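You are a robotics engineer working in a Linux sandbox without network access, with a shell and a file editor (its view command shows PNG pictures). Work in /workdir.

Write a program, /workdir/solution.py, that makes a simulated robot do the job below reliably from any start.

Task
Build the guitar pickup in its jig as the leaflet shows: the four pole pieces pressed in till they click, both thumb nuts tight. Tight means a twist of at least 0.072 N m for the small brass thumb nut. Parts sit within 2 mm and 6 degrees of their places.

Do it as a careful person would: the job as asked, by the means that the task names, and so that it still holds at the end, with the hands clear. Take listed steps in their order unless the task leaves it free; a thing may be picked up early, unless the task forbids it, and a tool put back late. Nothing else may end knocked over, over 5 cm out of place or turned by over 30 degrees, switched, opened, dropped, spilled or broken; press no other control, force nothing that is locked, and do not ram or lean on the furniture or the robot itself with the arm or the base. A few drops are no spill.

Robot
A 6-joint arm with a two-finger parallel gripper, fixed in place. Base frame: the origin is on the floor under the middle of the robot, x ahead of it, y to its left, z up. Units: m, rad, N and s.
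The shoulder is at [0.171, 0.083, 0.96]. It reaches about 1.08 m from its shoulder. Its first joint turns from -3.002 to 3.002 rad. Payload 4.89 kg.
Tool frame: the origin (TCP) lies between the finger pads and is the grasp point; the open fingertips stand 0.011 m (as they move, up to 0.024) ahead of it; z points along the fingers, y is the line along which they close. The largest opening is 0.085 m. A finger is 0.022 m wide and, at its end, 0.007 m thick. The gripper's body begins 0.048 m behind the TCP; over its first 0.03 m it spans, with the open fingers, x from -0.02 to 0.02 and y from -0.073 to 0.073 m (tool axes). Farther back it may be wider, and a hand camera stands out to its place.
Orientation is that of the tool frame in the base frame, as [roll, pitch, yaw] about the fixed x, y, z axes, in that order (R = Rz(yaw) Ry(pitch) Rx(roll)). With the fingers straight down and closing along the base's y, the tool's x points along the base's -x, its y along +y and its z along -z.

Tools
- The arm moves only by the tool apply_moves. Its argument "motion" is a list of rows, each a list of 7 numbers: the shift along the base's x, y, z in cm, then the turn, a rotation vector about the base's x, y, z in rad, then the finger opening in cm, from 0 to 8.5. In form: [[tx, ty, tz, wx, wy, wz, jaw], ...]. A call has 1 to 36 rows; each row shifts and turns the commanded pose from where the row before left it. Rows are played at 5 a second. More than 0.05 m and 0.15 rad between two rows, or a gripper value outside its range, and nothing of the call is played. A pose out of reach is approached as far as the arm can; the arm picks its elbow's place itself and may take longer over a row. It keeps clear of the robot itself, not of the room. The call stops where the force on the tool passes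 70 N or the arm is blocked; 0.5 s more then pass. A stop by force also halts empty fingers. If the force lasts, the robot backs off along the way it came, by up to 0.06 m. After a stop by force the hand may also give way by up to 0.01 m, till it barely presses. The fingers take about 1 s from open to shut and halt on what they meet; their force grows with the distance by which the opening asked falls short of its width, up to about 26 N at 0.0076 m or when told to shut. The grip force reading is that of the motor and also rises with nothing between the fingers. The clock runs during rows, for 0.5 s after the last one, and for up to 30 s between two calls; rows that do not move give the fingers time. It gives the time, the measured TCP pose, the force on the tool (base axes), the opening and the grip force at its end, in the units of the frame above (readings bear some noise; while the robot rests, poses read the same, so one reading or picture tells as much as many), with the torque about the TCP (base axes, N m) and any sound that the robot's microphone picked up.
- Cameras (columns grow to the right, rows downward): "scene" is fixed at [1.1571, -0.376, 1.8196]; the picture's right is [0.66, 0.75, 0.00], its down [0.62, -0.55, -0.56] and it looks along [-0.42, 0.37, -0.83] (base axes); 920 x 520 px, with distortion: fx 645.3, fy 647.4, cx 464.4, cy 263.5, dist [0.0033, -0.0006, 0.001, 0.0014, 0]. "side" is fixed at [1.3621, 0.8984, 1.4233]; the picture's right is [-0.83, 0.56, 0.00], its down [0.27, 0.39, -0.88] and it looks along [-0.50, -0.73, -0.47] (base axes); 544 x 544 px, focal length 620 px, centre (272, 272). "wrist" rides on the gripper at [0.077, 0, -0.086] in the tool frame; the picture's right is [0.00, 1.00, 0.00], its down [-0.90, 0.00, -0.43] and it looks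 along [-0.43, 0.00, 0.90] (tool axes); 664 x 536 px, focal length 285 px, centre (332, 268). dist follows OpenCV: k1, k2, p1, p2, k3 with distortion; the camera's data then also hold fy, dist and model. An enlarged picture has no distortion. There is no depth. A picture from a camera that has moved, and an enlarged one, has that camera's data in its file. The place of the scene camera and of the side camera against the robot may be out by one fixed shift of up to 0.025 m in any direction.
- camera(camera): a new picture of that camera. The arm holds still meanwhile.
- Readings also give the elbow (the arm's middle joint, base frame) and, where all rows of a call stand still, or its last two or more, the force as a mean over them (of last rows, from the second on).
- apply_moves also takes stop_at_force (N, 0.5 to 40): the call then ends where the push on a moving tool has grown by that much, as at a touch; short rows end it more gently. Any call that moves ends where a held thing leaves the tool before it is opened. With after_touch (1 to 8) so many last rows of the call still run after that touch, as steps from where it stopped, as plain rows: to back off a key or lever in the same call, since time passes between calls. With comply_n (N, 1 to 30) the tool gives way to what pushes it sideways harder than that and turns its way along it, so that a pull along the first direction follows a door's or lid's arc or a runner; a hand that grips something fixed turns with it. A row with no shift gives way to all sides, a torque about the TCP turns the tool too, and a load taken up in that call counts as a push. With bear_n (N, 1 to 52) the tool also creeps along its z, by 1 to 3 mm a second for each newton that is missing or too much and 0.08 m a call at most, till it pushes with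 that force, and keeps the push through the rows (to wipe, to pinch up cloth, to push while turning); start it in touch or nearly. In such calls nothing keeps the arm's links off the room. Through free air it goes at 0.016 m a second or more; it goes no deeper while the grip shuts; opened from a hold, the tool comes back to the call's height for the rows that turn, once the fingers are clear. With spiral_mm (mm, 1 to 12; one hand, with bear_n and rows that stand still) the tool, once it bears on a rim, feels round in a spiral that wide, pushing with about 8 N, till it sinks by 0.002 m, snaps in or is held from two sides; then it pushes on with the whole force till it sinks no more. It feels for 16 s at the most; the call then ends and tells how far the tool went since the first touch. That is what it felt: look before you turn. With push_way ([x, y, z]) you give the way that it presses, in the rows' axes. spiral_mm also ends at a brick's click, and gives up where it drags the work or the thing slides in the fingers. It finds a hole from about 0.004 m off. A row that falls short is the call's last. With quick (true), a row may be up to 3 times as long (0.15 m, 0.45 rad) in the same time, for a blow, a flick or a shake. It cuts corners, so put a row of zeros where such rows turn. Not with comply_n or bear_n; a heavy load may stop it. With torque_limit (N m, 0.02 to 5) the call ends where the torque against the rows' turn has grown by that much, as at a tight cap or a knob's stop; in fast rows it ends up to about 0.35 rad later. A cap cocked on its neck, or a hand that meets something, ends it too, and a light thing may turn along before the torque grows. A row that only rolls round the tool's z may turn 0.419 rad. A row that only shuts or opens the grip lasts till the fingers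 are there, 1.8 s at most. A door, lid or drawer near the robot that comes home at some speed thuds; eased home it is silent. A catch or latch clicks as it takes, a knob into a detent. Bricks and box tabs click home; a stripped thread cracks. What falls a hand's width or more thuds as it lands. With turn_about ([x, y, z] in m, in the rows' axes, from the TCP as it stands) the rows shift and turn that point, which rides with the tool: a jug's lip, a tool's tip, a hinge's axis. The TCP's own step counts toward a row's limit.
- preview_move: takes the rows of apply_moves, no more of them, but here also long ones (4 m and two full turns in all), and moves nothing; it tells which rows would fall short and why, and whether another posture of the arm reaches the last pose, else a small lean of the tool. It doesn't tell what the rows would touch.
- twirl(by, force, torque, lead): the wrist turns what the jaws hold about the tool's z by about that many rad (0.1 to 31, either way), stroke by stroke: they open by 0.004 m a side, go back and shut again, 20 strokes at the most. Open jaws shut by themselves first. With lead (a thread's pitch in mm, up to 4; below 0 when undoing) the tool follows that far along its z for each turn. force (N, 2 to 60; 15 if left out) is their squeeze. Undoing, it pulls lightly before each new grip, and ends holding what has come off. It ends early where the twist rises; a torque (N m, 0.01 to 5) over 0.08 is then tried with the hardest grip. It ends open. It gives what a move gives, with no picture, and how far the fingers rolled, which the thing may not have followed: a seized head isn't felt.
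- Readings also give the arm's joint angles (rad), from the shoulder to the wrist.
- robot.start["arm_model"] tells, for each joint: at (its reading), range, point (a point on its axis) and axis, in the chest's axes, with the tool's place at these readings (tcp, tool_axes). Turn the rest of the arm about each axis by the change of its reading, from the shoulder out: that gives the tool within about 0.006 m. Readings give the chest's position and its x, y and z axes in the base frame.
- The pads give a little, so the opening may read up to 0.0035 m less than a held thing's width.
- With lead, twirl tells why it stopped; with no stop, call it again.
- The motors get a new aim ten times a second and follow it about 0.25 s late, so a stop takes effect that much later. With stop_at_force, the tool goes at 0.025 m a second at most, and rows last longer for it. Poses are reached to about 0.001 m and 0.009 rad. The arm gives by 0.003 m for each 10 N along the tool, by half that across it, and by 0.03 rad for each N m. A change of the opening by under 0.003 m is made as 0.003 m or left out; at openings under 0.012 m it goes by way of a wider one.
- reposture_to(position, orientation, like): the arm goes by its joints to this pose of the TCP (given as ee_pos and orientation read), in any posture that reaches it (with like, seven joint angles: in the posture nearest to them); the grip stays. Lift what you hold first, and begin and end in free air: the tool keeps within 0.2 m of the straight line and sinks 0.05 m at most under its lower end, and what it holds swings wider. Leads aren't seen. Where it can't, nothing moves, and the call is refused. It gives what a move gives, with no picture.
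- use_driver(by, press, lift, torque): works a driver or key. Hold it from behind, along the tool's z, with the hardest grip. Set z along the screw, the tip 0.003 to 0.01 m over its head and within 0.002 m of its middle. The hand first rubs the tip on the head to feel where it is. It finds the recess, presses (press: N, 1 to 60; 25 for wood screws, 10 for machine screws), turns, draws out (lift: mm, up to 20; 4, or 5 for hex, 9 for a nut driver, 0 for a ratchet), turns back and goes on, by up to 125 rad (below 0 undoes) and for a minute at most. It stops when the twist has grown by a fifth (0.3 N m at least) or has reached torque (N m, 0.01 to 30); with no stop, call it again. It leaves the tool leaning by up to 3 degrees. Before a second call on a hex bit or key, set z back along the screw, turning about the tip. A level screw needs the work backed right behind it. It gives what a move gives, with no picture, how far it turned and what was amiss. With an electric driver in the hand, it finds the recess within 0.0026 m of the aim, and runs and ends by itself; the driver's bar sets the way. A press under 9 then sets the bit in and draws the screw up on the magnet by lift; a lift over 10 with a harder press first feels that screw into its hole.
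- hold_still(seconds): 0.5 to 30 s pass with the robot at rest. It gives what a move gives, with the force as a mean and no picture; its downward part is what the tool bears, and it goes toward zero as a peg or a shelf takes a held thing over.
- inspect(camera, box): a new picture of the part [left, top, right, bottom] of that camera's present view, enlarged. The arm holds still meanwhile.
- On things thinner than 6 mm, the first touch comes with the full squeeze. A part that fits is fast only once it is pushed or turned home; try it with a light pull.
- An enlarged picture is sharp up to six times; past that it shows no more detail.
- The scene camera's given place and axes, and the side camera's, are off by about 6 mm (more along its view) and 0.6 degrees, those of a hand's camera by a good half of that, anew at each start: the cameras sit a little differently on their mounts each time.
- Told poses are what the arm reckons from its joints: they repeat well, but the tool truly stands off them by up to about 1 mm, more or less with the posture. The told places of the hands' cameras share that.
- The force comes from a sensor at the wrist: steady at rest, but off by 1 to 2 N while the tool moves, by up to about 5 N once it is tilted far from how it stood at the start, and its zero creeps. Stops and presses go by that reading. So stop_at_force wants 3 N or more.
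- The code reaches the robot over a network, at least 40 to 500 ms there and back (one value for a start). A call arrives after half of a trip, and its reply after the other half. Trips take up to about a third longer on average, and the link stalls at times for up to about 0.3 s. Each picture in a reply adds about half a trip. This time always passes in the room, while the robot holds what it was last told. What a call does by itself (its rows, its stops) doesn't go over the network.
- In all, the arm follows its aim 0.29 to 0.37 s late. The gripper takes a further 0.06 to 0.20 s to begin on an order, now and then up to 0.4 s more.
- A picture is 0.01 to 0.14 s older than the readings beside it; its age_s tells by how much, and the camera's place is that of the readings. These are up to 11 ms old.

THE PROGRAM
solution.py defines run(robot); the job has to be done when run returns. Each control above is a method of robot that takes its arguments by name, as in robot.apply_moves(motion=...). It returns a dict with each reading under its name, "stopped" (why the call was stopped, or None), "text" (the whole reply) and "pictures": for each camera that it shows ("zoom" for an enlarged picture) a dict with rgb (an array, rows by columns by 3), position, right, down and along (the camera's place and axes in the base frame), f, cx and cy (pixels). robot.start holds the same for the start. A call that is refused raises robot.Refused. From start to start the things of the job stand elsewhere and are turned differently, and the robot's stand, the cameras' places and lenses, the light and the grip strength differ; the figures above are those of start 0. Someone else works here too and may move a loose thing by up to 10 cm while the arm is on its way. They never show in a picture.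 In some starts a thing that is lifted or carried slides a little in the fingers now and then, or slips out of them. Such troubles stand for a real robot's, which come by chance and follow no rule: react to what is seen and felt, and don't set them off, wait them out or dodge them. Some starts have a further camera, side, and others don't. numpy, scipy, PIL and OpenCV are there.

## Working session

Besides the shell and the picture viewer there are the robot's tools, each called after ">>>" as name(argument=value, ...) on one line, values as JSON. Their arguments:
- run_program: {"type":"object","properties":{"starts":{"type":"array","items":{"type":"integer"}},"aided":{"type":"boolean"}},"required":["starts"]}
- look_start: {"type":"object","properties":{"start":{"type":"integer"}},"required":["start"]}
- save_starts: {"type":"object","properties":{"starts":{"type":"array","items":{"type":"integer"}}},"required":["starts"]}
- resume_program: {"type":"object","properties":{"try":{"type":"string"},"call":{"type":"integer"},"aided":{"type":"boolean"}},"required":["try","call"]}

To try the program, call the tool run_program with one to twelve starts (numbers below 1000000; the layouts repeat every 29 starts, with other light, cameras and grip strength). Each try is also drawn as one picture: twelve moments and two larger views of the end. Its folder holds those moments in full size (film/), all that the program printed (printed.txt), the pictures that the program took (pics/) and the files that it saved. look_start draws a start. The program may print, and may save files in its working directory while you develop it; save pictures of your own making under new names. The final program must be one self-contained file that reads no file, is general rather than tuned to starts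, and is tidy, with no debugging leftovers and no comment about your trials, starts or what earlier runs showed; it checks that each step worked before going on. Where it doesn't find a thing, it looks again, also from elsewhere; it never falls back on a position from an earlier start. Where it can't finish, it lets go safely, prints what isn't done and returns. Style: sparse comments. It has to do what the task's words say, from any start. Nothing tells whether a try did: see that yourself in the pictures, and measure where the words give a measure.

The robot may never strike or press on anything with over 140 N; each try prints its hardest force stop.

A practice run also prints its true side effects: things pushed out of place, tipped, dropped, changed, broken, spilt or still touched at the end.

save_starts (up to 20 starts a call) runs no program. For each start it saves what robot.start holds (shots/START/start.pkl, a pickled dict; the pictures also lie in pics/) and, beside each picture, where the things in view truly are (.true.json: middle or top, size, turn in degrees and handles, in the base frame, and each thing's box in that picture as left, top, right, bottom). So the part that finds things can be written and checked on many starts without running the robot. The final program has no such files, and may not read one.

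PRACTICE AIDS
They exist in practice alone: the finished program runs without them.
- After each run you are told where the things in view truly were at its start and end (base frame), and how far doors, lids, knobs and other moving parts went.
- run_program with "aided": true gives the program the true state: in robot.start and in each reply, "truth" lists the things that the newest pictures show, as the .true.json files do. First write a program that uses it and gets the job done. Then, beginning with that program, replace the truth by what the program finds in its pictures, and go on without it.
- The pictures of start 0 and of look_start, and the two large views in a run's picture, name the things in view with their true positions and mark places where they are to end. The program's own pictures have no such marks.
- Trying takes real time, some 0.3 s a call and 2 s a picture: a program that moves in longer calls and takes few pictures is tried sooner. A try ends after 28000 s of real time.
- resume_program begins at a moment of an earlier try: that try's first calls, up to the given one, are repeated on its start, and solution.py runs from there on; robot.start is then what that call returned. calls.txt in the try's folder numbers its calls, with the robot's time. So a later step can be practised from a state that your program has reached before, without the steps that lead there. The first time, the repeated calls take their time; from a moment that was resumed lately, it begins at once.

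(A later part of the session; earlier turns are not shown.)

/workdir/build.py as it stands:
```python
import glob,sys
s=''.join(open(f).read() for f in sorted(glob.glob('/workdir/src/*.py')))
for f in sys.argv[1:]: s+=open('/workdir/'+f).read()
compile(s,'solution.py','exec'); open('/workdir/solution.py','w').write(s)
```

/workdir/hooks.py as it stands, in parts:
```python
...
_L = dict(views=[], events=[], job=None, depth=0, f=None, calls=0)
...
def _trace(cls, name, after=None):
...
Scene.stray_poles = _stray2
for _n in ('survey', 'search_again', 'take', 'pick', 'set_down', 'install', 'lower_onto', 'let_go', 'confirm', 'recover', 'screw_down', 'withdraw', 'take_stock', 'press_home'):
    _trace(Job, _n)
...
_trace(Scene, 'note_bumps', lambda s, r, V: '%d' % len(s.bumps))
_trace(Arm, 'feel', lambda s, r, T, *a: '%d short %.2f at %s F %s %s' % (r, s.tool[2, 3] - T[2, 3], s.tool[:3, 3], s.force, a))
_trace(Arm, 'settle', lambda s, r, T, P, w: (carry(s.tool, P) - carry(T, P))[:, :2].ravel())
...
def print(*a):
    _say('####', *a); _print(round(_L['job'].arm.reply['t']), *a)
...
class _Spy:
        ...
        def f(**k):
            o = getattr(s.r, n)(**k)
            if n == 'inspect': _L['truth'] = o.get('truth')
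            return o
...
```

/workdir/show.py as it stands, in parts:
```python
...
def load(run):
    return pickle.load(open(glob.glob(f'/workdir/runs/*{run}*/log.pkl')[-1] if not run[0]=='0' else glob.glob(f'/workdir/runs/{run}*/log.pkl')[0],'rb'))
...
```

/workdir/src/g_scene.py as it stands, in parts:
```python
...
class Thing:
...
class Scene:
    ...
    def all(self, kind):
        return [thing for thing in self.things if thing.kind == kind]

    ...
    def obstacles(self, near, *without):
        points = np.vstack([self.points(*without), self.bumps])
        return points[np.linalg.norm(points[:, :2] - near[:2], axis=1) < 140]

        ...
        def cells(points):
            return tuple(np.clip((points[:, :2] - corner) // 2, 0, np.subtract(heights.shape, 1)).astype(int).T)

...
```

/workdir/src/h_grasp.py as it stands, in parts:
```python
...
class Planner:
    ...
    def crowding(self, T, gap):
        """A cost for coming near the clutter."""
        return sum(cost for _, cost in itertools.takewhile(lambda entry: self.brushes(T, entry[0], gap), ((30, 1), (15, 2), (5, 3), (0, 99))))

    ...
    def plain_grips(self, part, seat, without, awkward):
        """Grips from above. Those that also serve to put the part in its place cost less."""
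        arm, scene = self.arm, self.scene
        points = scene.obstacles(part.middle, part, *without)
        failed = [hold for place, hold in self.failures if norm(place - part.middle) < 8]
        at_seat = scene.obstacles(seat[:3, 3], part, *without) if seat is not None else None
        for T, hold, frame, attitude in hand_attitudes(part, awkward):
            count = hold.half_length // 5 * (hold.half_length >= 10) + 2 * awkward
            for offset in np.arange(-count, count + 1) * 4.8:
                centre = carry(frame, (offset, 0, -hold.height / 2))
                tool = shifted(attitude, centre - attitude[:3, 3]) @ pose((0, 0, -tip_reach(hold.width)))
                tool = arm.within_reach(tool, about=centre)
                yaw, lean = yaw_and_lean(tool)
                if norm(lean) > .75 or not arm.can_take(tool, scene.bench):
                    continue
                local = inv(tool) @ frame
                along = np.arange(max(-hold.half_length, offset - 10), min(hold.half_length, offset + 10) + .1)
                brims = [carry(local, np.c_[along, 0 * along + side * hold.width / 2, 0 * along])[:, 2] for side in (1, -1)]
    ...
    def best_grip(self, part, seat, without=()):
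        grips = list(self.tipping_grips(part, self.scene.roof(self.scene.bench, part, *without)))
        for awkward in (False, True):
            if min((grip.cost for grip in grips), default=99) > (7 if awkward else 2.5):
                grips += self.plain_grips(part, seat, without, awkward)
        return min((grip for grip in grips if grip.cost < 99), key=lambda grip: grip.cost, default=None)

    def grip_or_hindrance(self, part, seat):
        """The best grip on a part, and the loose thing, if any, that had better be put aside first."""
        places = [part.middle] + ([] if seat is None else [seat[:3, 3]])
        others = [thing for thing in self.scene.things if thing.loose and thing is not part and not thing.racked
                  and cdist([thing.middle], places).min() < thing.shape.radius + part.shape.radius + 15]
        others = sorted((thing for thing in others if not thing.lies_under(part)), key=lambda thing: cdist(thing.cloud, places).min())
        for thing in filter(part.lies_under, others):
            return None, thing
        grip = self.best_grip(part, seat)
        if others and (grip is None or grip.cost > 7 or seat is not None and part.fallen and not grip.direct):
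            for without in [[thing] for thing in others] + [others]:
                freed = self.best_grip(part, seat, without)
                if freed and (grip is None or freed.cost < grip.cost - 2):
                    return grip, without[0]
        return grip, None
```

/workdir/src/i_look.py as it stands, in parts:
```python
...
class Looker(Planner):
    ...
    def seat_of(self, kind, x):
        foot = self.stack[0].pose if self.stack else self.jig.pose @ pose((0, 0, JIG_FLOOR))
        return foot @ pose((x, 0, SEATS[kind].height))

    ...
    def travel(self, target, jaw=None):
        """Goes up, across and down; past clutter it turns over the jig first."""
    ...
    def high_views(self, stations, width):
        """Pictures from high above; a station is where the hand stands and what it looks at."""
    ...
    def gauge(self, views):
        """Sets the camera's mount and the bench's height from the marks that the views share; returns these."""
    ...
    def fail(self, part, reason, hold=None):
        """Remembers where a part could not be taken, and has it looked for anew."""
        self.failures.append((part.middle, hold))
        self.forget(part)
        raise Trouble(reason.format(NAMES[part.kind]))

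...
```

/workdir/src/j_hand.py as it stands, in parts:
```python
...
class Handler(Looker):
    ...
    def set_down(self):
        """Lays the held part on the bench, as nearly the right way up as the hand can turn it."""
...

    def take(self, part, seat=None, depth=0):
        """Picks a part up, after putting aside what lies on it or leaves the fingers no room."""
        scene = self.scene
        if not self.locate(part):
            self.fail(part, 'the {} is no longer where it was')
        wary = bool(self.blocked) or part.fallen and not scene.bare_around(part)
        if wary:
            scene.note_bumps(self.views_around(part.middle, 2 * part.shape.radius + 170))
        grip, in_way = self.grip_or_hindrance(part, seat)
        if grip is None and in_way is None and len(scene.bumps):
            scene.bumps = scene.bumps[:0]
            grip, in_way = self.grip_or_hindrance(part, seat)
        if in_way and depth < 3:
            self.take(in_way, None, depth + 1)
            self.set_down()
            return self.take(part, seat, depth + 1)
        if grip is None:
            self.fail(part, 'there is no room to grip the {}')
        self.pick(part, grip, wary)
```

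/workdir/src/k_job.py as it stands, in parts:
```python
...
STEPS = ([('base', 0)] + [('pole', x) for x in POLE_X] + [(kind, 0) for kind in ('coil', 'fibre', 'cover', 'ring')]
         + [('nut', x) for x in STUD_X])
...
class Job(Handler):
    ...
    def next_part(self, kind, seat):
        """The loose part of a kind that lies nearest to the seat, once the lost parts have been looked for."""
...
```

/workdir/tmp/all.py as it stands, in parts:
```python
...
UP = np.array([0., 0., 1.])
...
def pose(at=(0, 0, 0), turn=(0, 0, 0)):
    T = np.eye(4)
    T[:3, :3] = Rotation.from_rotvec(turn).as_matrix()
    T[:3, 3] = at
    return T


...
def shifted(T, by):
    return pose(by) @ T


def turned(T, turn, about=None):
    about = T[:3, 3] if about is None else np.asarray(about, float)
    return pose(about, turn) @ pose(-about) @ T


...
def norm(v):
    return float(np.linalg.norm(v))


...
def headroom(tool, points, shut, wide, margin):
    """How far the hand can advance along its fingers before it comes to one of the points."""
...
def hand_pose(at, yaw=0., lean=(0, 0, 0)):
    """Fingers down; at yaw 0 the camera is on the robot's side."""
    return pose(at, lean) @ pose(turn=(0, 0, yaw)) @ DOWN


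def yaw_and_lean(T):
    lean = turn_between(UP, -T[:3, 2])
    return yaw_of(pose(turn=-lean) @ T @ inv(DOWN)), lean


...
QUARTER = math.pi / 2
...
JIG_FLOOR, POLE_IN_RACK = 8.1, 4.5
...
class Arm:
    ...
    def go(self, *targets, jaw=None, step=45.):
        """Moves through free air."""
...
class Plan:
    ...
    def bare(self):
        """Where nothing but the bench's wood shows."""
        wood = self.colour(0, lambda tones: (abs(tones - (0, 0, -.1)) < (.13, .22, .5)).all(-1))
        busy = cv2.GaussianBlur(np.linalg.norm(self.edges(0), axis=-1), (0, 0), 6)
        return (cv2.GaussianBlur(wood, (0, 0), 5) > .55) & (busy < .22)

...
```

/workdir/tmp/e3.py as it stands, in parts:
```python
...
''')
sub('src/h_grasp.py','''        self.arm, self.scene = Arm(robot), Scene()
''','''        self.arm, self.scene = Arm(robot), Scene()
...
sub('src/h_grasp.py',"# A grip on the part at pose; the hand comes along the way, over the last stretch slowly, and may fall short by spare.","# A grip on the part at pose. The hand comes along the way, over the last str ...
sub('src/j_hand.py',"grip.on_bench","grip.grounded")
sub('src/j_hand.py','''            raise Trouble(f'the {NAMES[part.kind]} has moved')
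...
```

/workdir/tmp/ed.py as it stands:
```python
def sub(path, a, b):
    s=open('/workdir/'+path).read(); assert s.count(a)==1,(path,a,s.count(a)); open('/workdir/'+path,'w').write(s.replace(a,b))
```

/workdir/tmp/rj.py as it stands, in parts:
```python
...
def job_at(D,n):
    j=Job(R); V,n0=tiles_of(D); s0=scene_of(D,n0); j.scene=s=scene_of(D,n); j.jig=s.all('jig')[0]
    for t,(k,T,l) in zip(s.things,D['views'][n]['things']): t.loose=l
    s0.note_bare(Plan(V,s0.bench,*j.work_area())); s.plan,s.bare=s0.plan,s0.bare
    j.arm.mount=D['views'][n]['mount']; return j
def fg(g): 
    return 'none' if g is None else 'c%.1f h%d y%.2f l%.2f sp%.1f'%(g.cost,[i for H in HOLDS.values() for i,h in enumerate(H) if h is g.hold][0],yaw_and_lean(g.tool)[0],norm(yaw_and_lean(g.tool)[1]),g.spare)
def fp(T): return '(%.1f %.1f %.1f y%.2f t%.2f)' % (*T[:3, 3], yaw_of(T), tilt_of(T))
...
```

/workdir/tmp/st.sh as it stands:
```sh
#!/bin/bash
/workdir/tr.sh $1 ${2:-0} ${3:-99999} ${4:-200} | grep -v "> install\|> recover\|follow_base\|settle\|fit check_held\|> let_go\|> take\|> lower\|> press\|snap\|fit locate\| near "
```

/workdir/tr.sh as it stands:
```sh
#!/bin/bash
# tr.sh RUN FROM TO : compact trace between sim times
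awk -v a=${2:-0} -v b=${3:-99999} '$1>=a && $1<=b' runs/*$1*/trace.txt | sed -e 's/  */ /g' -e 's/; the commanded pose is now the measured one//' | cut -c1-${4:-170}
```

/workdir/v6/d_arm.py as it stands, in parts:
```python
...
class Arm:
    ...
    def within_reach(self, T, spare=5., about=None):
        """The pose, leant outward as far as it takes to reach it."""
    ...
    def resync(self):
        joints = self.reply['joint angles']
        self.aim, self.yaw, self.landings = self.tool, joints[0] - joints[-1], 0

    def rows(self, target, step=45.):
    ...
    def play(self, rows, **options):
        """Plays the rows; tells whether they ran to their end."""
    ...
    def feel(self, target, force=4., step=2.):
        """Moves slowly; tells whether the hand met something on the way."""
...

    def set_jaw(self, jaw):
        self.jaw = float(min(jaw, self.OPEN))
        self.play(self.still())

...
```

```bash
cd /workdir && cat > x_lastnut.py <<'EOF'

def _late(self):
    fm, Job.find_missing = Job.find_missing, lambda s, shift: None
    fj = Job.find_jig
    def find_jig(s):
        views = s.high_views([((x, y), (790, y, s.SURVEY - 335)) for x, y in zip(itertools.cycle((690, 730)), np.linspace(-240, 400, 6))], 640)
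        s.gauge(views); s.jig = Thing('jig', pose((810, 65, s.scene.bench), (0, 0, QUARTER)))
        s.scene.things.append(s.jig)
        for k, x in STEPS[:-1]:
            t = Thing(k, s.seat_of(k, x)); t.loose = False; s.stack.append(t); s.scene.things.append(t)
        return views
    self.arm.go(shifted(self.arm.aim, 60 * UP)); self.arm.go(hand_pose((740, -100, self.SURVEY)))
    Job.find_jig = find_jig
    _survey(self)
    Job.find_missing = fm
    self.scene.things = [t for t in self.scene.things if not t.racked and not (t.kind == 'nut' and t.loose)]
    self.scene.things.append(Thing('nut', pose((825, -187, self.scene.bench))))
    STEPS[:] = STEPS[-1:]
_survey = Job.survey
Job.survey = _late
EOF
python build.py hooks.py x_lastnut.py; tmp/st.sh 036_start428 55 230 230
```

```text
 70.4 v13 feel 1 short 30.84 at [700.3 -85.6 883.2] F [ 0.6 -0.4 1.5] ()
 77.7 v13 feel 1 short 30.84 at [699.3 -64.5 883.2] F [ 0.7 -0.5 0.8] ()
 77.7 v13 touch_bench (np.float64(859.51), array([ 4.04, 3.34, -5.84, -2.72, 0.9 , 5.41]), 3729)
 82.8 v15 locate 1 fibre(790.3 -66.9 865.3 y1.55 t0.64) TRUE [-0.2 -1. 1.5] t37:36
 82.8 v15 > pick fibre(790.3 -66.9 865.3 y1.55 t0.64) Grip(c10.6 [797.39 -67.04 883.04] yaw-0.02 lean0.63 shut69.0 wide76.0 spare-0.1 bench1) False
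 91.2 v16 fit pick fibre (791.0 -67.3 865.3 y1.55 t0.64) d [ 0.74 -0.33 -0.02 0.04 0.19 0.02] s [0.86]
 93.2 v16 feel 0 short -0.20 at [798. -67.2 881.6] F [-0.2 0.2 0.2] ()
 99.1 v16 #### Trying again: the fingers missed the fibre plate
 100.9 v16 > search_again fibre [3]
 110.7 v20 seek fibre 6s (795.3 -59.6 863.2 y1.57 t0.45) s0.70 c0.98 | (795.3 -59.6 863.2 y1.57 t0.45) s0.70 c0.98 | (795.3 -74.8 863.3 y1.58 t0.45) s0.54 c0.81
 124.7 v22 seek fibre 3s (795.0 -59.2 863.5 y1.57 t0.44) s0.86 c0.88 | (795.0 -59.2 863.5 y1.57 t0.44) s0.86 c0.88 | (795.1 -74.3 863.6 y1.57 t0.44) s0.66 c0.71
 124.7 v22 locate 1 fibre(795.0 -59.2 863.5 y1.57 t0.44) TRUE [ 0.3 -0.8 1.2] t25:25
 131.6 v24 locate 1 fibre(795.1 -59.2 863.5 y1.57 t0.44) TRUE [ 0.3 -0.8 1.2] t25:25
 131.6 v24 > pick fibre(795.1 -59.2 863.5 y1.57 t0.44) Grip(c6.0 [802.68 -59.18 879.6 ] yaw0.00 lean0.44 shut69.0 wide74.6 spare0.8 bench1) False
 141.3 v24 feel 0 short -0.40 at [807.6 -58.8 887.3] F [-0.7 0.4 -0.3] ()
 142.3 v25 fit pick fibre (795.6 -59.5 863.5 y1.57 t0.44) d [ 0.55 -0.35 -0.02 0.07 0.21 0.1 ] s [0.87]
 144.6 v25 feel 0 short -0.50 at [803.3 -60.5 877.7] F [-0.8 0. 0. ] ()
 148.3 v26 check_held [ 0.89 -0.07 17.76] [0.01 0. 1.58] gap 69.3 TRUE [-0.3 -0.8 0.9] t25:25
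 148.3 v26 > set_down
 156.4 v26 feel 1 short 7.82 at [827. -95.8 877.1] F [-0.2 -0.4 1.3] ()
 170.4 v30 locate 1 base(819.9 51.0 859.5 y0.10 t0.00) TRUE [ 0.2 -1. 0.5] t0:0
 170.4 v30 > pick base(819.9 51.0 859.5 y0.10 t0.00) Grip(c0.2 [819.84 51.02 883.22] yaw0.10 lean0.00 shut30.0 wide37.0 spare3.5 bench1) False
 175.4 v31 fit pick base (820.0 51.2 859.6 y0.10 t0.00) d [ 0.19 0.17 0.02 0.09 -0.37 0.03] s [0.85]
 177.9 v31 feel 0 short 0.16 at [819.8 50.8 881.9] F [-0.4 -0.2 1.1] ()
 180.9 v32 check_held [-0.06 -0.08 23.19] [ 0. -0. -0.] gap 30.0 TRUE [-0.4 -0.8 1.3] t0:0
 186.2 v33 check_held [ 0.06 -0.11 23.03] [-0. 0. -0.] gap 30.0 TRUE [-0.4 -1. 0.6] t0:0
 196.2 v33 feel 1 short 1.38 at [760.2 -84.4 890.5] F [-0.2 -0.5 0.7] (5,)
 199.7 v33 > confirm base(760.3 -84.4 867.5 y1.57 t0.00) (760.1 -84.2 867.6 y1.57 t0.00) 0
 205.2 v35 fit confirm base (760.3 -84.1 867.1 y1.57 t0.00) d [ 0.16 0.14 -0.48 -0.22 0.42 0.08] s [0.8 0.8]
 205.2 v35 fit confirm base (760.3 -84.1 867.1 y1.57 t0.00) d [ 0.02 0.34 -0.35 -0.4 0.33 0.13] s [0.8 0.8]
 205.2 v35 fit confirm base (760.3 -84.1 867.1 y1.57 t0.00) d [ 0.16 0.14 -0.48 -0.4 0.33 0.13] s [0.8 0.8]
 221.5 v43 locate 1 pole(650.0 -102.4 864.0 y1.57 t0.00) TRUE [-0. -0.6 -0. ] t0:0
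 221.5 v43 > pick pole(650.0 -102.4 864.0 y1.57 t0.00) Grip(c0.0 [ 650.03 -102.43 904.99] yaw0.26 lean0.00 shut6.0 wide13.0 spare7.8 bench0) False
 225.9 v44 fit pick pole (650.1 -102.4 864.0 y-2.88 t0.00) d [ 0.07 -0.01 -0. -0. 0. -0. ] s [0.81]
 229.1 v44 feel 0 short -0.28 at [ 650.8 -102.8 904.7] F [-0.4 -0.3 0.4] ()
```

>>> resume_program(try="034_start410", call=421, aided=true)

```text
start 410: the program ran to its end; ended at 903 s after 3 calls; force stops 0; side effects: none; picture: runs/037_start410/film.png
truly, at the start (base frame, m): studded base plate middle [0.723, 0.189, 0.88], turned -176.0 degrees; copper coil middle [0.763, 0.257, 0.865], turned 94.0 degrees; red fibre plate middle [0.793, 0.035, 0.873], turned -141.0 degrees; cream pickup cover middle [0.843, 0.228, 0.871], turned -79.0 degrees; wooden mounting ring middle [0.705, -0.158, 0.869], turned -80.0 degrees; steel pole piece middle [0.7, 0.119, 0.877], turned -90.0 degrees; steel pole piece middle [0.7, 0.083, 0.877], turned -90.0 degrees; steel pole piece middle [0.7, 0.047, 0.877], turned -90.0 degrees; steel pole piece middle [0.7, 0.011, 0.877], turned -90.0 degrees; small brass thumb nut middle [0.825, -0.187, 0.867], turned 94.0 degrees; small brass thumb nut middle [0.648, 0.01, 0.867], turned 28.0 degrees
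truly, at the end (base frame, m): studded base plate middle [0.81, 0.065, 0.883], turned 90.0 degrees; copper coil middle [0.81, 0.065, 0.878], turned 91.0 degrees; red fibre plate middle [0.81, 0.064, 0.885], turned -89.0 degrees; cream pickup cover middle [0.81, 0.065, 0.884], turned -90.0 degrees; wooden mounting ring middle [0.81, 0.064, 0.887], turned -90.0 degrees; small brass thumb nut middle [0.924, -0.191, 0.867], turned 93.0 degrees; small brass thumb nut middle [0.81, 0.015, 0.897], turned 64.0 degrees; outer bass string post middle [0.941, -0.226, 0.923], turned to 0.0 degrees (shut 0.0, open 360.0); outer bass tuning key middle [0.913, -0.234, 0.896], turned to 0.0 degrees (shut 0.0, open 360.0); inner bass string post middle [0.955, -0.274, 0.923], turned to 0.0 degrees (shut 0.0, open 360.0); inner bass tuning key middle [0.927, -0.282, 0.896], turned to 0.0 degrees (shut 0.0, open 360.0); inner treble string post middle [0.98, -0.267, 0.923], turned to -0.0 degrees (shut 0.0, open 360.0); outer treble tuning key middle [0.993, -0.211, 0.896], turned to -0.0 degrees (shut 0.0, open 360.0); inner treble tuning key middle [1.007, -0.26, 0.896], turned to -0.0 degrees (shut 0.0, open 360.0)
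truly, parts that move: outer bass tuning key turns from 0 (shut) to 360 (open) degrees: 0 at the start, 0 to 0 on the way, 0 at the end; inner bass tuning key turns from 0 (shut) to 360 (open) degrees: 0 at the start, 0 to 0 on the way, 0 at the end; outer treble tuning key turns from 0 (shut) to 360 (open) degrees: -0 at the start, -0 to -0 on the way, -0 at the end; inner treble tuning key turns from 0 (shut) to 360 (open) degrees: -0 at the start, -0 to -0 on the way, -0 at the end; outer bass string post turns from 0 (shut) to 360 (open) degrees: 0 at the start, 0 to 0 on the way, 0 at the end; inner bass string post turns from 0 (shut) to 360 (open) degrees: 0 at the start, 0 to 0 on the way, 0 at the end; inner treble string post turns from 0 (shut) to 360 (open) degrees: -0 at the start, -0 to -0 on the way, -0 at the end
903 ~^^^^^^^
  File "solution.py", line 1987, in run
    job.survey()
    ~~~~~~~~~~^^
  File "solution.py", line 2135, in _late
    _survey(self)
    ~~~~~~~^^^^^^
  File "solution.py", line 2020, in g
    try: r = f(self, *a, **k)
             ~^^^^^^^^^^^^^^^
  File "solution.py", line 1511, in survey
    views = self.find_jig()
  File "solution.py", line 2127, in find_jig
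    views = s.high_views([((x, y), (790, y, s.SURVEY - 335)) for x, y in zip(itertools.cycle((690, 730)), np.linspace(-240, 400, 6))], 640)
  File "solution.py", line 1463, in high_views
    views.append(arm.look(point, width))
                 ~~~~~~~~^^^^^^^^^^^^^^
  File "solution.py", line 2027, in _look2
    v = _look(self, point, width); v.n = len(_L['views'])
  File "solution.py", line 719, in look
    lens = self.robot.start['pictures']['wrist']
           ~~~~~~~~~~~~~~~~~~~~~~~~~~~~^^^^^^^^^
KeyError: 'wrist'

MB 121 cpu 0 views 0 calls 4
```

```bash
cd /workdir && python - <<'EOF'
import sys; sys.path.insert(0,'tmp')
from ed import sub
sub('x_lastnut.py',"    fj = Job.find_jig\n","    self.arm.robot.start['pictures']['wrist'] = self.arm.robot.camera(camera='wrist')['pictures']['wrist']\n")
sub('src/h_grasp.py','''            count = hold.half_length // 5 * (hold.half_length >= 10) + 2 * awkward
            for offset in np.arange(-count, count + 1) * 4.8:
''','''            count, pitch = (hold.half_length // 5 + 2 * awkward, 4.8) if hold.half_length >= 10 else (5 * awkward, 2.4)
            for offset in np.arange(-count, count + 1) * pitch:
''')
sub('src/h_grasp.py','''    def grip_or_hindrance(self, part, seat):''','''    def way_to_slide(self, part):
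        """Where the shut fingertips can bear on a part alone, and the shift that takes it farthest from other things."""
        arm, scene, cloud = self.arm, self.scene, part.cloud
        points = np.vstack([scene.obstacles(part.middle, part), scene.clutter, np.zeros(3)])
        neighbours, yaws = cKDTree(points[:, :2]), np.arange(-8, 8) * math.pi / 8

        def room(shift):
            passed = cloud[::4, None, :2] + np.outer((.3, .6, 1), shift[:2])
            return np.minimum(neighbours.query(passed)[0], 15).mean() + 10 * scene.bare[scene.plan.cells(passed)].mean()

        shift, options = max((22 * np.array([math.cos(yaw), math.sin(yaw), 0]) for yaw in yaws), key=room), []
        for yaw, share in itertools.product(yaws[abs(yaws) < 2.3], (0, .15, .3)):
            above = arm.within_reach(hand_pose(part.middle + share * shift + 24 * UP, yaw), about=part.middle)
            tool = above @ pose((0, 0, min(headroom(above, cloud, 0, 0, .1), 30)))
            spare = min(headroom(shifted(tool, k * shift), points, 0, 0, 1) for k in (0, .5, 1))
            if spare > .5:
                options.append((self.crowding(tool, 0) + .25 * abs(yaw - .3) + share - min(spare, 4) / 2, tool))
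        return min(options, key=lambda option: option[0], default=(0, None))[1], shift

    def grip_or_hindrance(self, part, seat):''')
sub('src/j_hand.py','''    def take(self, part, seat=None, depth=0):''','''    def slide_clear(self, part):
        arm, (tool, shift) = self.arm, self.way_to_slide(part)
        if tool is not None:
            self.travel(arm.within_reach(tool @ pose((0, 0, -60))), 0)
            arm.set_jaw(0)
            if arm.feel(tool @ pose((0, 0, 8))) and norm(arm.tool[:3, 3] - tool[:3, 3]) < 10:
                arm.drag(shift)
            arm.go(arm.within_reach(arm.aim @ pose((0, 0, -30))), step=6)

    def take(self, part, seat=None, depth=0):''')
sub('src/j_hand.py','''            self.fail(part, 'there is no room to grip the {}')''','''            self.slide_clear(part)
            self.fail(part, 'there was no room to grip the {}')''')
sub('src/d_arm.py','''    def set_jaw(self, jaw):''','''    def drag(self, shift):
        self.play(self.rows(shifted(self.aim, shift), 1.5), bear_n=5)
        self.resync()

    def set_jaw(self, jaw):''')
sub('hooks.py',"'take_stock', 'press_home'):","'take_stock', 'press_home', 'slide_clear'):")
sub('hooks.py',"_trace(Arm, 'feel',","_trace(Arm, 'drag', lambda s, r, d: (d, s.tool[:3, 3], s.force, s.reply['stopped']))\n_trace(Arm, 'feel',")
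EOF
sed -i 's/count, pitch = (hold.half_length/count, step = (hold.half_length/; s/np.arange(-count, count + 1) \* pitch/np.arange(-count, count + 1) * step/' src/h_grasp.py
cd tmp; cat > pl2.py <<'EOF'
from rj import *
D=load('036_start428')
for n,P in ((15,None),(24,None)):
    j=job_at(D,n); f=j.scene.all('fibre')[0]; t=time.process_time()
    g=j.best_grip(f,None); print(fp(f.pose),fg(g),g.tool[:3,3],time.process_time()-t)
    rng=np.random.default_rng(0); T=f.pose
    for k in range(8):
        f.pose=turned(shifted(T,rng.normal(0,.4,3)*(1,1,.3)),rng.normal(0,.015,3)); print(fg(j.best_grip(f,None)),end=' | ')
    tool,shift=j.way_to_slide(f); print('\nslide',tool is not None and (tool[:3,3],yaw_and_lean(tool)),shift)
EOF
OMP_NUM_THREADS=1 python pl2.py; cd ..; python build.py hooks.py x_lastnut.py
```

```text
(790.3 -66.9 865.3 y1.55 t0.64) c10.8 h1 y-0.02 l0.62 sp-0.1 [799.24 -67.06 881.8 ] 0.9296142869999999
c10.2 h1 y-0.01 l0.62 sp-0.0 | c10.8 h1 y-0.02 l0.13 sp0.3 | none | c9.4 h1 y-0.00 l0.62 sp0.1 | c12.5 h1 y-0.01 l0.01 sp-0.0 | c8.9 h2 y1.56 l0.01 sp2.7 | c9.6 h1 y0.01 l0.62 sp0.1 | c8.8 h2 y1.58 l0.01 sp3.0 | 
slide (array([791.77, -66.62, 898.2 ]), (0.39269908169872414, array([ 0., -0.,  0.]))) [22.  0.  0.]
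(795.1 -59.2 863.5 y1.57 t0.44) c6.0 h1 y0.00 l0.44 sp0.8 [802.68 -59.18 879.6 ] 0.11041588199999985
c5.2 h1 y0.01 l0.43 sp0.9 | c5.0 h1 y0.00 l0.02 sp1.6 | c5.7 h1 y-0.01 l0.18 sp1.2 | c5.1 h1 y0.01 l0.18 sp1.2 | c5.0 h1 y0.00 l0.02 sp1.6 | c5.6 h1 y0.01 l0.19 sp1.3 | c6.4 h1 y0.02 l0.03 sp0.9 | c5.7 h1 y0.03 l0.21 sp1.2 | 
slide (array([796.29, -58.86, 894.84]), (0.39269908169872414, array([ 0., -0.,  0.]))) [22.  0.  0.]
```

>>> resume_program(try="034_start410", call=421, aided=true)

```text
start 410: the program ran to its end; ended at 1284 s after 135 calls; force stops 0; side effects: none; picture: runs/038_start410/film.png
truly, at the start (base frame, m): studded base plate middle [0.723, 0.189, 0.88], turned -176.0 degrees; copper coil middle [0.763, 0.257, 0.865], turned 94.0 degrees; red fibre plate middle [0.793, 0.035, 0.873], turned -141.0 degrees; cream pickup cover middle [0.843, 0.228, 0.871], turned -79.0 degrees; wooden mounting ring middle [0.705, -0.158, 0.869], turned -80.0 degrees; steel pole piece middle [0.7, 0.119, 0.877], turned -90.0 degrees; steel pole piece middle [0.7, 0.083, 0.877], turned -90.0 degrees; steel pole piece middle [0.7, 0.047, 0.877], turned -90.0 degrees; steel pole piece middle [0.7, 0.011, 0.877], turned -90.0 degrees; small brass thumb nut middle [0.825, -0.187, 0.867], turned 94.0 degrees; small brass thumb nut middle [0.648, 0.01, 0.867], turned 28.0 degrees
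truly, at the end (base frame, m): studded base plate middle [0.81, 0.065, 0.883], turned 91.0 degrees; red fibre plate middle [0.81, 0.065, 0.885], turned -89.0 degrees; cream pickup cover middle [0.81, 0.065, 0.884], turned -90.0 degrees; wooden mounting ring middle [0.81, 0.065, 0.887], turned -90.0 degrees; steel pole piece middle [0.81, 0.073, 0.882], turned -14.0 degrees; steel pole piece middle [0.81, 0.088, 0.882], turned -14.0 degrees; small brass thumb nut middle [0.81, 0.115, 0.897], turned 27.0 degrees; small brass thumb nut middle [0.811, 0.015, 0.897], turned 64.0 degrees; cross-head screwdriver middle [1.0, -0.027, 0.872], turned 10.0 degrees; outer bass tuning key middle [0.913, -0.234, 0.896], turned to 0.0 degrees (shut 0.0, open 360.0); inner bass tuning key middle [0.927, -0.282, 0.896], turned to 0.0 degrees (shut 0.0, open 360.0); outer treble tuning key middle [0.993, -0.211, 0.896], turned to -0.0 degrees (shut 0.0, open 360.0); tin face plate middle [0.98, 0.24, 0.86], turned -88.0 degrees
truly, parts that move: outer bass string post turns from 0 (shut) to 360 (open) degrees: 0 at the start, 0 to 0 on the way, 0 at the end; outer bass tuning key turns from 0 (shut) to 360 (open) degrees: 0 at the start, 0 to 0 on the way, 0 at the end; inner bass string post turns from 0 (shut) to 360 (open) degrees: 0 at the start, 0 to 0 on the way, 0 at the end; inner bass tuning key turns from 0 (shut) to 360 (open) degrees: 0 at the start, 0 to 0 on the way, 0 at the end; inner treble string post turns from 0 (shut) to 360 (open) degrees: -0 at the start, -0 to -0 on the way, -0 at the end; outer treble tuning key turns from 0 (shut) to 360 (open) degrees: -0 at the start, -0 to -0 on the way, -0 at the end; inner treble tuning key turns from 0 (shut) to 360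 (open) degrees: -0 at the start, -0 to -0 on the way, -0 at the end; outer treble string post turns from 0 (shut) to 360 (open) degrees: -0 at the start, -0 to -0 on the way, -0 at the end
972 Trying again: the thumb nut is no longer where it was
1280 The pickup is built.
MB 312 cpu 31 views 38 calls 97
```

```bash
cd /workdir && tmp/st.sh 038_start410 970 1120 200; cat x_slip.py; cat > x_slide.py <<'EOF'

_goh = Job.grip_or_hindrance
_L['slid'] = set()
def _goh2(self, part, seat):
    grip, in_way = _goh(self, part, seat)
    if in_way is None and part.kind not in _L['slid'] and not part.racked:
        return None, None
    return grip, in_way
Job.grip_or_hindrance = _goh2
_sc = Job.slide_clear
def _sc2(self, part):
    _L['slid'].add(part.kind); _sc(self, part)
Job.slide_clear = _sc2
def _inst(self, kind, x, again):
    part = self.next_part(kind, self.jig.pose)
    self.take(part); self.set_down(); self.stack.append(Thing('base', self.jig.pose @ pose((0, 0, JIG_FLOOR))))
Job.install = _inst
STEPS = [('fibre', 0), ('nut', 0), ('ring', 0), ('coil', 0)]
EOF
python build.py hooks.py x_slide.py
```

```text
 972.5 v17 seek nut 1s (823.7 -203.9 867.3 y-1.48 t1.57) s0.10 c0.13 | (792.3 -170.4 867.3 y1.60 t1.57) s0.05 c0.21 | (797.8 -169.5 860.1 y-1.63 t0.00) s0.05 c0.20
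 972.5 v17 locate 0 nut(825.0 -187.0 860.1 y0.00 t0.00) TRUE [99. -4. -0.] t0:0
 972.5 v17 #### Trying again: the thumb nut is no longer where it was
 976.9 v17 > search_again nut [3]
 985.3 v21 seek nut 9s (923.7 -190.7 860.1 y1.29 t0.00) s0.73 c0.61 | (923.7 -190.7 860.1 y1.29 t0.00) s0.73 c0.61 | (922.1 -197.7 867.3 y2.64 t1.57) s0.49 c0.71
 999.9 v23 seek nut 1s (923.9 -191.0 860.1 y-0.93 t0.00) s0.78 c0.78 | (922.4 -184.1 867.3 y0.50 t1.57) s0.37 c0.74 | (923.4 -191.3 879.7 y1.76 t3.14) s0.31 c0.82
 999.9 v23 locate 1 nut(923.9 -191.0 860.1 y-0.80 t0.00) TRUE [ 0.1 0. -0. ] t0:0
1010.4 v27 fit stud_seat stud (809.7 114.9 890.8 y1.57 t0.00) d [-0.07 0.08 -0. 0. -0. -0. ] s [0.49 0.35]
1015.5 v29 locate 1 nut(923.9 -190.9 860.1 y-1.83 t0.00) TRUE [ 0.1 -0.1 -0. ] t0:0
1025.0 v33 note_bumps 559
1025.0 v33 > pick nut(923.9 -190.9 860.1 y-1.83 t0.00) Grip(c0.8 [ 918.73 -185.79 889.41] yaw-0.78 lean0.25 shut14.7 wide21.7 spare5.6 bench0) True
1043.2 v33 feel 0 short -0.46 at [ 913.7 -181.5 910.4] F [0.3 0.8 0.6] ()
1044.3 v34 fit pick nut (923.8 -190.7 860.1 y-0.78 t0.00) d [-0.09 0.15 0. -0. 0.01 0. ] s [0.67]
1048.0 v34 feel 0 short -1.01 at [ 917.9 -185.2 888.4] F [-0.1 1. 0.8] ()
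1051.1 v35 check_held [-0.77 -0.02 29.5 ] [-0. 0.25 0. ] gap 14.7 TRUE [ 0.7 -0.2 -0.4] t0:0
1061.2 v36 check_held [-0.93 0.04 29.5 ] [-0. 0.25 0. ] gap 14.7 TRUE [ 0.3 0.4 -0.5] t0:0
1076.7 v36 feel 1 short 4.92 at [809.5 123.6 922.5] F [-0.1 1.3 0.1] (4,)
1079.7 v36 > screw_down nut(809.5 115.3 894.2 y-1.57 t0.00) (809.7 114.9 890.8 y1.57 t0.00)


# ==== drop parts on purpose to exercise the recovery
_X = dict(rng=None, left=None, drops=0, busy=False)
P_DROP, P_TILT, MAX_DROPS = .85, .9, 3
KINDS = ('base', 'cover', 'coil')
_pick0 = Job.pick
def _pick1(self, part, grip):
    if _X['rng'] is None: _X['rng'] = np.random.default_rng(int(self.arm.robot.start['pictures']['wrist']['rgb'].sum()))
    _X['left'] = None
    _pick0(self, part, grip)
    r = _X['rng']
    if r.random() < P_DROP and _X['drops'] < MAX_DROPS and not part.fallen and (not KINDS or part.kind in KINDS):
        _X['left'] = int(r.integers(2, 24))
Job.pick = _pick1
_play0 = Arm.play
def _play1(self, rows, **options):
    j = _L['job']
    if _X['left'] is None or not j or not j.part or options or self.jaw > 0:
        return _play0(self, rows, **options)
    if len(rows) <= _X['left']:
        _X['left'] -= len(rows)
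        return _play0(self, rows, **options)
    n, _X['left'], r = _X['left'], None, _X['rng']
    _X['drops'] += 1
    if n: _play0(self, rows[:n])
    self.resync(); tilt = r.random() < P_TILT
    if tilt:
        a = r.uniform(0, 6.28) if j.part.kind in ROUND else r.choice([0, math.pi]); t = r.uniform(.5, 1.05)
        T = self.within_reach(shifted(self.aim, 16 * UP) @ pose(turn=(t * math.cos(a), t * math.sin(a), 0)))
        if self.can_take(T, j.scene.bench) and not j.brushes(T, 30):
            _play0(self, self.rows(shifted(self.aim, 16 * UP)) + self.rows(T))
    _say('#### DROP', j.part.kind, tilt, _p(self.tool @ j.held))
    self.jaw = min(self.gap + 14, 85); _play0(self, self.still(3))
    up = hand_pose(self.aim[:3, 3] + 10 * UP, yaw_and_lean(self.aim)[0])
    _play0(self, self.rows(self.within_reach(up)))
    self.jaw = 0.; _play0(self, self.still(1))
    _print(round(self.reply['t']), 'DROP', j.part.kind)
    raise Trouble('dropped')
Arm.play = _play1
_run1 = run
def run(robot):
    _X.update(rng=None, left=None, drops=0)
    _run1(robot)
```

>>> run_program(starts=[428,423,430,412], aided=true)

```text
start 428: the program ran to its end; ended at 464 s after 227 calls; force stops 0; side effects: none; picture: runs/039_start428/film.png
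truly, at the start (base frame, m): studded base plate middle [0.82, 0.05, 0.875], turned 6.0 degrees; copper coil middle [0.7, 0.043, 0.865], turned 161.0 degrees; red fibre plate middle [0.791, -0.068, 0.868], turned 89.0 degrees; cream pickup cover middle [0.791, 0.112, 0.871], turned 174.0 degrees; wooden mounting ring middle [0.623, -0.234, 0.871], turned -91.0 degrees; steel pole piece middle [0.65, -0.031, 0.877], turned -90.0 degrees; steel pole piece middle [0.65, -0.067, 0.877], turned -90.0 degrees; steel pole piece middle [0.65, -0.103, 0.877], turned -90.0 degrees; steel pole piece middle [0.65, -0.139, 0.877], turned -90.0 degrees; small brass thumb nut middle [0.749, -0.354, 0.867], turned -93.0 degrees; small brass thumb nut middle [0.694, -0.02, 0.867], turned 43.0 degrees
truly, at the end (base frame, m): studded base plate middle [0.82, 0.05, 0.875], turned 6.0 degrees; copper coil middle [0.698, -0.096, 0.865], turned 90.0 degrees; red fibre plate middle [0.823, -0.053, 0.861], turned 90.0 degrees; cream pickup cover middle [0.791, 0.112, 0.871], turned 174.0 degrees; wooden mounting ring middle [0.655, -0.39, 0.862], turned 45.0 degrees; steel pole piece middle [0.65, -0.031, 0.877], turned -90.0 degrees; steel pole piece middle [0.65, -0.067, 0.877], turned -90.0 degrees; steel pole piece middle [0.65, -0.103, 0.877], turned -90.0 degrees; steel pole piece middle [0.65, -0.139, 0.877], turned -90.0 degrees; small brass thumb nut middle [0.749, -0.354, 0.867], turned -93.0 degrees; small brass thumb nut middle [0.651, 0.014, 0.867], turned 23.0 degrees; cross-head screwdriver middle [0.95, -0.177, 0.872], turned 10.0 degrees; outer bass tuning key middle [0.863, -0.384, 0.896], turned to 0.0 degrees (shut 0.0, open 360.0); outer bass string post middle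 [0.891, -0.376, 0.923], turned to 0.0 degrees (shut 0.0, open 360.0); outer treble string post middle [0.916, -0.369, 0.923], turned to -0.0 degrees (shut 0.0, open 360.0); inner bass tuning key middle [0.877, -0.432, 0.896], turned to 0.0 degrees (shut 0.0, open 360.0)
truly, parts that move: outer bass string post turns from 0 (shut) to 360 (open) degrees: 0 at the start, 0 to 0 on the way, 0 at the end; outer bass tuning key turns from 0 (shut) to 360 (open) degrees: 0 at the start, 0 to 0 on the way, 0 at the end; outer treble string post turns from 0 (shut) to 360 (open) degrees: -0 at the start, -0 to -0 on the way, -0 at the end; inner bass string post turns from 0 (shut) to 360 (open) degrees: 0 at the start, 0 to 0 on the way, 0 at the end; inner bass tuning key turns from 0 (shut) to 360 (open) degrees: 0 at the start, 0 to 0 on the way, 0 at the end
103 Trying again: there was no room to grip the fibre plate
200 Trying again: there was no room to grip the thumb nut
288 Trying again: there was no room to grip the mounting ring
396 Trying again: there was no room to grip the coil
459 The pickup is built.
MB 340 cpu 122 views 69 calls 159

start 423: the program ran to its end; ended at 684 s after 295 calls; force stops 0; side effects: none; picture: runs/039_start423/film.png
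truly, at the start (base frame, m): studded base plate middle [0.795, 0.245, 0.875], turned -15.0 degrees; copper coil middle [0.751, 0.019, 0.865], turned 82.0 degrees; red fibre plate middle [0.841, 0.052, 0.868], turned 108.0 degrees; cream pickup cover middle [0.666, 0.061, 0.871], turned 94.0 degrees; wooden mounting ring middle [0.663, -0.116, 0.87], turned -93.0 degrees; steel pole piece middle [0.7, 0.119, 0.877], turned -90.0 degrees; steel pole piece middle [0.7, 0.083, 0.877], turned -90.0 degrees; steel pole piece middle [0.7, 0.047, 0.877], turned -90.0 degrees; steel pole piece middle [0.7, 0.011, 0.877], turned -90.0 degrees; small brass thumb nut middle [0.833, -0.107, 0.867], turned 129.0 degrees; small brass thumb nut middle [0.785, -0.19, 0.867], turned 172.0 degrees
truly, at the end (base frame, m): studded base plate middle [0.795, 0.245, 0.875], turned -15.0 degrees; copper coil middle [0.745, 0.005, 0.865], turned 90.0 degrees; red fibre plate middle [0.841, -0.048, 0.861], turned 0.0 degrees; cream pickup cover middle [0.666, 0.061, 0.871], turned 94.0 degrees; wooden mounting ring middle [0.714, -0.236, 0.862], turned 180.0 degrees; steel pole piece middle [0.7, 0.119, 0.877], turned -90.0 degrees; steel pole piece middle [0.7, 0.083, 0.877], turned -90.0 degrees; steel pole piece middle [0.7, 0.047, 0.877], turned -90.0 degrees; steel pole piece middle [0.7, 0.011, 0.877], turned -90.0 degrees; small brass thumb nut middle [0.735, -0.173, 0.867], turned 117.0 degrees; small brass thumb nut middle [0.785, -0.19, 0.867], turned 172.0 degrees; cross-head screwdriver middle [1.0, -0.027, 0.872], turned 10.0 degrees; outer bass tuning key middle [0.914, -0.234, 0.896], turned to 0.0 degrees (shut 0.0, open 360.0); outer bass string post middle [0.941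, -0.226, 0.923], turned to 0.0 degrees (shut 0.0, open 360.0); outer treble string post middle [0.966, -0.219, 0.923], turned to -0.0 degrees (shut 0.0, open 360.0); inner bass tuning key middle [0.927, -0.282, 0.896], turned to 0.0 degrees (shut 0.0, open 360.0)
truly, parts that move: outer bass string post turns from 0 (shut) to 360 (open) degrees: 0 at the start, 0 to 0 on the way, 0 at the end; outer bass tuning key turns from 0 (shut) to 360 (open) degrees: 0 at the start, 0 to 0 on the way, 0 at the end; inner bass string post turns from 0 (shut) to 360 (open) degrees: 0 at the start, 0 to 0 on the way, 0 at the end; inner bass tuning key turns from 0 (shut) to 360 (open) degrees: 0 at the start, 0 to 0 on the way, 0 at the end; outer treble string post turns from 0 (shut) to 360 (open) degrees: -0 at the start, -0 to -0 on the way, -0 at the end; outer treble tuning key turns from 0 (shut) to 360 (open) degrees: -0 at the start, -0 to -0 on the way, -0 at the end
118 Trying again: there was no room to grip the fibre plate
234 Trying again: there was no room to grip the thumb nut
351 Trying again: there was no room to grip the mounting ring
472 Trying again: there was no room to grip the coil
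528 Trying again: the part slipped out of the fingers
582 Trying again: the part slipped out of the fingers
678 The pickup is built.
MB 337 cpu 156 views 96 calls 200

start 430: the program ran to its end; ended at 445 s after 226 calls; force stops 0; side effects: none; picture: runs/039_start430/film.png
truly, at the start (base frame, m): studded base plate middle [0.68, 0.13, 0.875], turned -176.0 degrees; copper coil middle [0.766, 0.21, 0.865], turned 119.0 degrees; red fibre plate middle [0.721, -0.002, 0.868], turned 21.0 degrees; cream pickup cover middle [0.812, 0.104, 0.871], turned 123.0 degrees; wooden mounting ring middle [0.641, -0.199, 0.868], turned -95.0 degrees; steel pole piece middle [0.65, 0.069, 0.877], turned -90.0 degrees; steel pole piece middle [0.65, 0.033, 0.877], turned -90.0 degrees; steel pole piece middle [0.65, -0.003, 0.877], turned -90.0 degrees; steel pole piece middle [0.65, -0.039, 0.877], turned -90.0 degrees; small brass thumb nut middle [0.607, -0.028, 0.867], turned -87.0 degrees; small brass thumb nut middle [0.82, -0.126, 0.867], turned -105.0 degrees
truly, at the end (base frame, m): studded base plate middle [0.68, 0.13, 0.875], turned -176.0 degrees; copper coil middle [0.822, -0.004, 0.865], turned 90.0 degrees; red fibre plate middle [0.696, -0.005, 0.861], turned 90.0 degrees; cream pickup cover middle [0.812, 0.104, 0.871], turned 123.0 degrees; wooden mounting ring middle [0.726, -0.268, 0.862], turned -90.0 degrees; steel pole piece middle [0.65, 0.069, 0.877], turned -90.0 degrees; steel pole piece middle [0.65, 0.033, 0.877], turned -90.0 degrees; steel pole piece middle [0.65, -0.003, 0.877], turned -90.0 degrees; steel pole piece middle [0.65, -0.039, 0.877], turned -90.0 degrees; small brass thumb nut middle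 [0.607, -0.028, 0.867], turned -87.0 degrees; small brass thumb nut middle [0.78, -0.109, 0.867], turned -127.0 degrees; cross-head screwdriver middle [0.95, -0.077, 0.872], turned 10.0 degrees; outer bass tuning key middle [0.863, -0.284, 0.896], turned to 0.0 degrees (shut 0.0, open 360.0); inner bass tuning key middle [0.877, -0.332, 0.896], turned to 0.0 degrees (shut 0.0, open 360.0); outer treble tuning key middle [0.943, -0.261, 0.896], turned to -0.0 degrees (shut 0.0, open 360.0); tin face plate middle [0.93, 0.19, 0.86], turned -88.0 degrees
truly, parts that move: outer bass tuning key turns from 0 (shut) to 360 (open) degrees: 0 at the start, 0 to 0 on the way, 0 at the end; inner bass tuning key turns from 0 (shut) to 360 (open) degrees: 0 at the start, 0 to 0 on the way, 0 at the end; outer treble tuning key turns from 0 (shut) to 360 (open) degrees: -0 at the start, -0 to -0 on the way, -0 at the end; outer bass string post turns from 0 (shut) to 360 (open) degrees: 0 at the start, 0 to 0 on the way, 0 at the end; outer treble string post turns from 0 (shut) to 360 (open) degrees: -0 at the start, -0 to -0 on the way, -0 at the end; inner bass string post turns from 0 (shut) to 360 (open) degrees: 0 at the start, 0 to 0 on the way, 0 at the end
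101 Trying again: there was no room to grip the fibre plate
181 Trying again: there was no room to grip the thumb nut
258 Trying again: there was no room to grip the mounting ring
371 Trying again: there was no room to grip the coil
441 The pickup is built.
MB 338 cpu 112 views 73 calls 154

start 412: the program ran to its end; ended at 457 s after 222 calls; force stops 0; side effects: none; picture: runs/039_start412/film.png
truly, at the start (base frame, m): studded base plate middle [0.76, 0.118, 0.883], turned 180.0 degrees; copper coil middle [0.797, 0.014, 0.865], turned -56.0 degrees; red fibre plate middle [0.874, 0.0, 0.874], turned 44.0 degrees; cream pickup cover middle [0.862, 0.137, 0.871], turned -92.0 degrees; wooden mounting ring middle [0.715, -0.214, 0.871], turned -93.0 degrees; steel pole piece middle [0.75, 0.019, 0.877], turned -90.0 degrees; steel pole piece middle [0.75, -0.017, 0.877], turned -90.0 degrees; steel pole piece middle [0.75, -0.053, 0.877], turned -90.0 degrees; steel pole piece middle [0.75, -0.089, 0.877], turned -90.0 degrees; small brass thumb nut middle [0.794, -0.107, 0.867], turned 81.0 degrees; small brass thumb nut middle [0.91, 0.085, 0.867], turned -147.0 degrees
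truly, at the end (base frame, m): studded base plate middle [0.76, 0.118, 0.883], turned 180.0 degrees; copper coil middle [0.8, 0.006, 0.865], turned -90.0 degrees; red fibre plate middle [0.873, -0.173, 0.861], turned 89.0 degrees; cream pickup cover middle [0.862, 0.137, 0.871], turned -92.0 degrees; wooden mounting ring middle [0.79, -0.31, 0.862], turned -135.0 degrees; steel pole piece middle [0.75, 0.019, 0.877], turned -90.0 degrees; steel pole piece middle [0.75, -0.017, 0.877], turned -90.0 degrees; steel pole piece middle [0.75, -0.053, 0.877], turned -90.0 degrees; steel pole piece middle [0.75, -0.089, 0.877], turned -90.0 degrees; small brass thumb nut middle [0.8, -0.13, 0.867], turned 73.0 degrees; small brass thumb nut middle [0.91, 0.085, 0.867], turned -147.0 degrees; cross-head screwdriver middle [1.05, -0.127, 0.872], turned 10.0 degrees; outer bass tuning key middle [0.963, -0.334, 0.896], turned to 0.0 degrees (shut 0.0, open 360.0); outer bass string post middle [0.991, -0.326, 0.923], turned to 0.0 degrees (shut 0.0, open 360.0); outer treble string post middle [1.016, -0.319, 0.923], turned to -0.0 degrees (shut 0.0, open 360.0); inner bass tuning key middle [0.977, -0.382, 0.896], turned to 0.0 degrees (shut 0.0, open 360.0)
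truly, parts that move: outer bass string post turns from 0 (shut) to 360 (open) degrees: 0 at the start, 0 to 0 on the way, 0 at the end; outer bass tuning key turns from 0 (shut) to 360 (open) degrees: 0 at the start, 0 to 0 on the way, 0 at the end; outer treble string post turns from 0 (shut) to 360 (open) degrees: -0 at the start, -0 to -0 on the way, -0 at the end; inner bass tuning key turns from 0 (shut) to 360 (open) degrees: 0 at the start, 0 to 0 on the way, 0 at the end; inner bass string post turns from 0 (shut) to 360 (open) degrees: 0 at the start, 0 to 0 on the way, 0 at the end; outer treble tuning key turns from 0 (shut) to 360 (open) degrees: -0 at the start, -0 to -0 on the way, -0 at the end
102 Trying again: there was no room to grip the fibre plate
199 Trying again: there was no room to grip the thumb nut
289 Trying again: there was no room to grip the mounting ring
398 Trying again: there was no room to grip the coil
452 The pickup is built.
MB 336 cpu 123 views 69 calls 154
```

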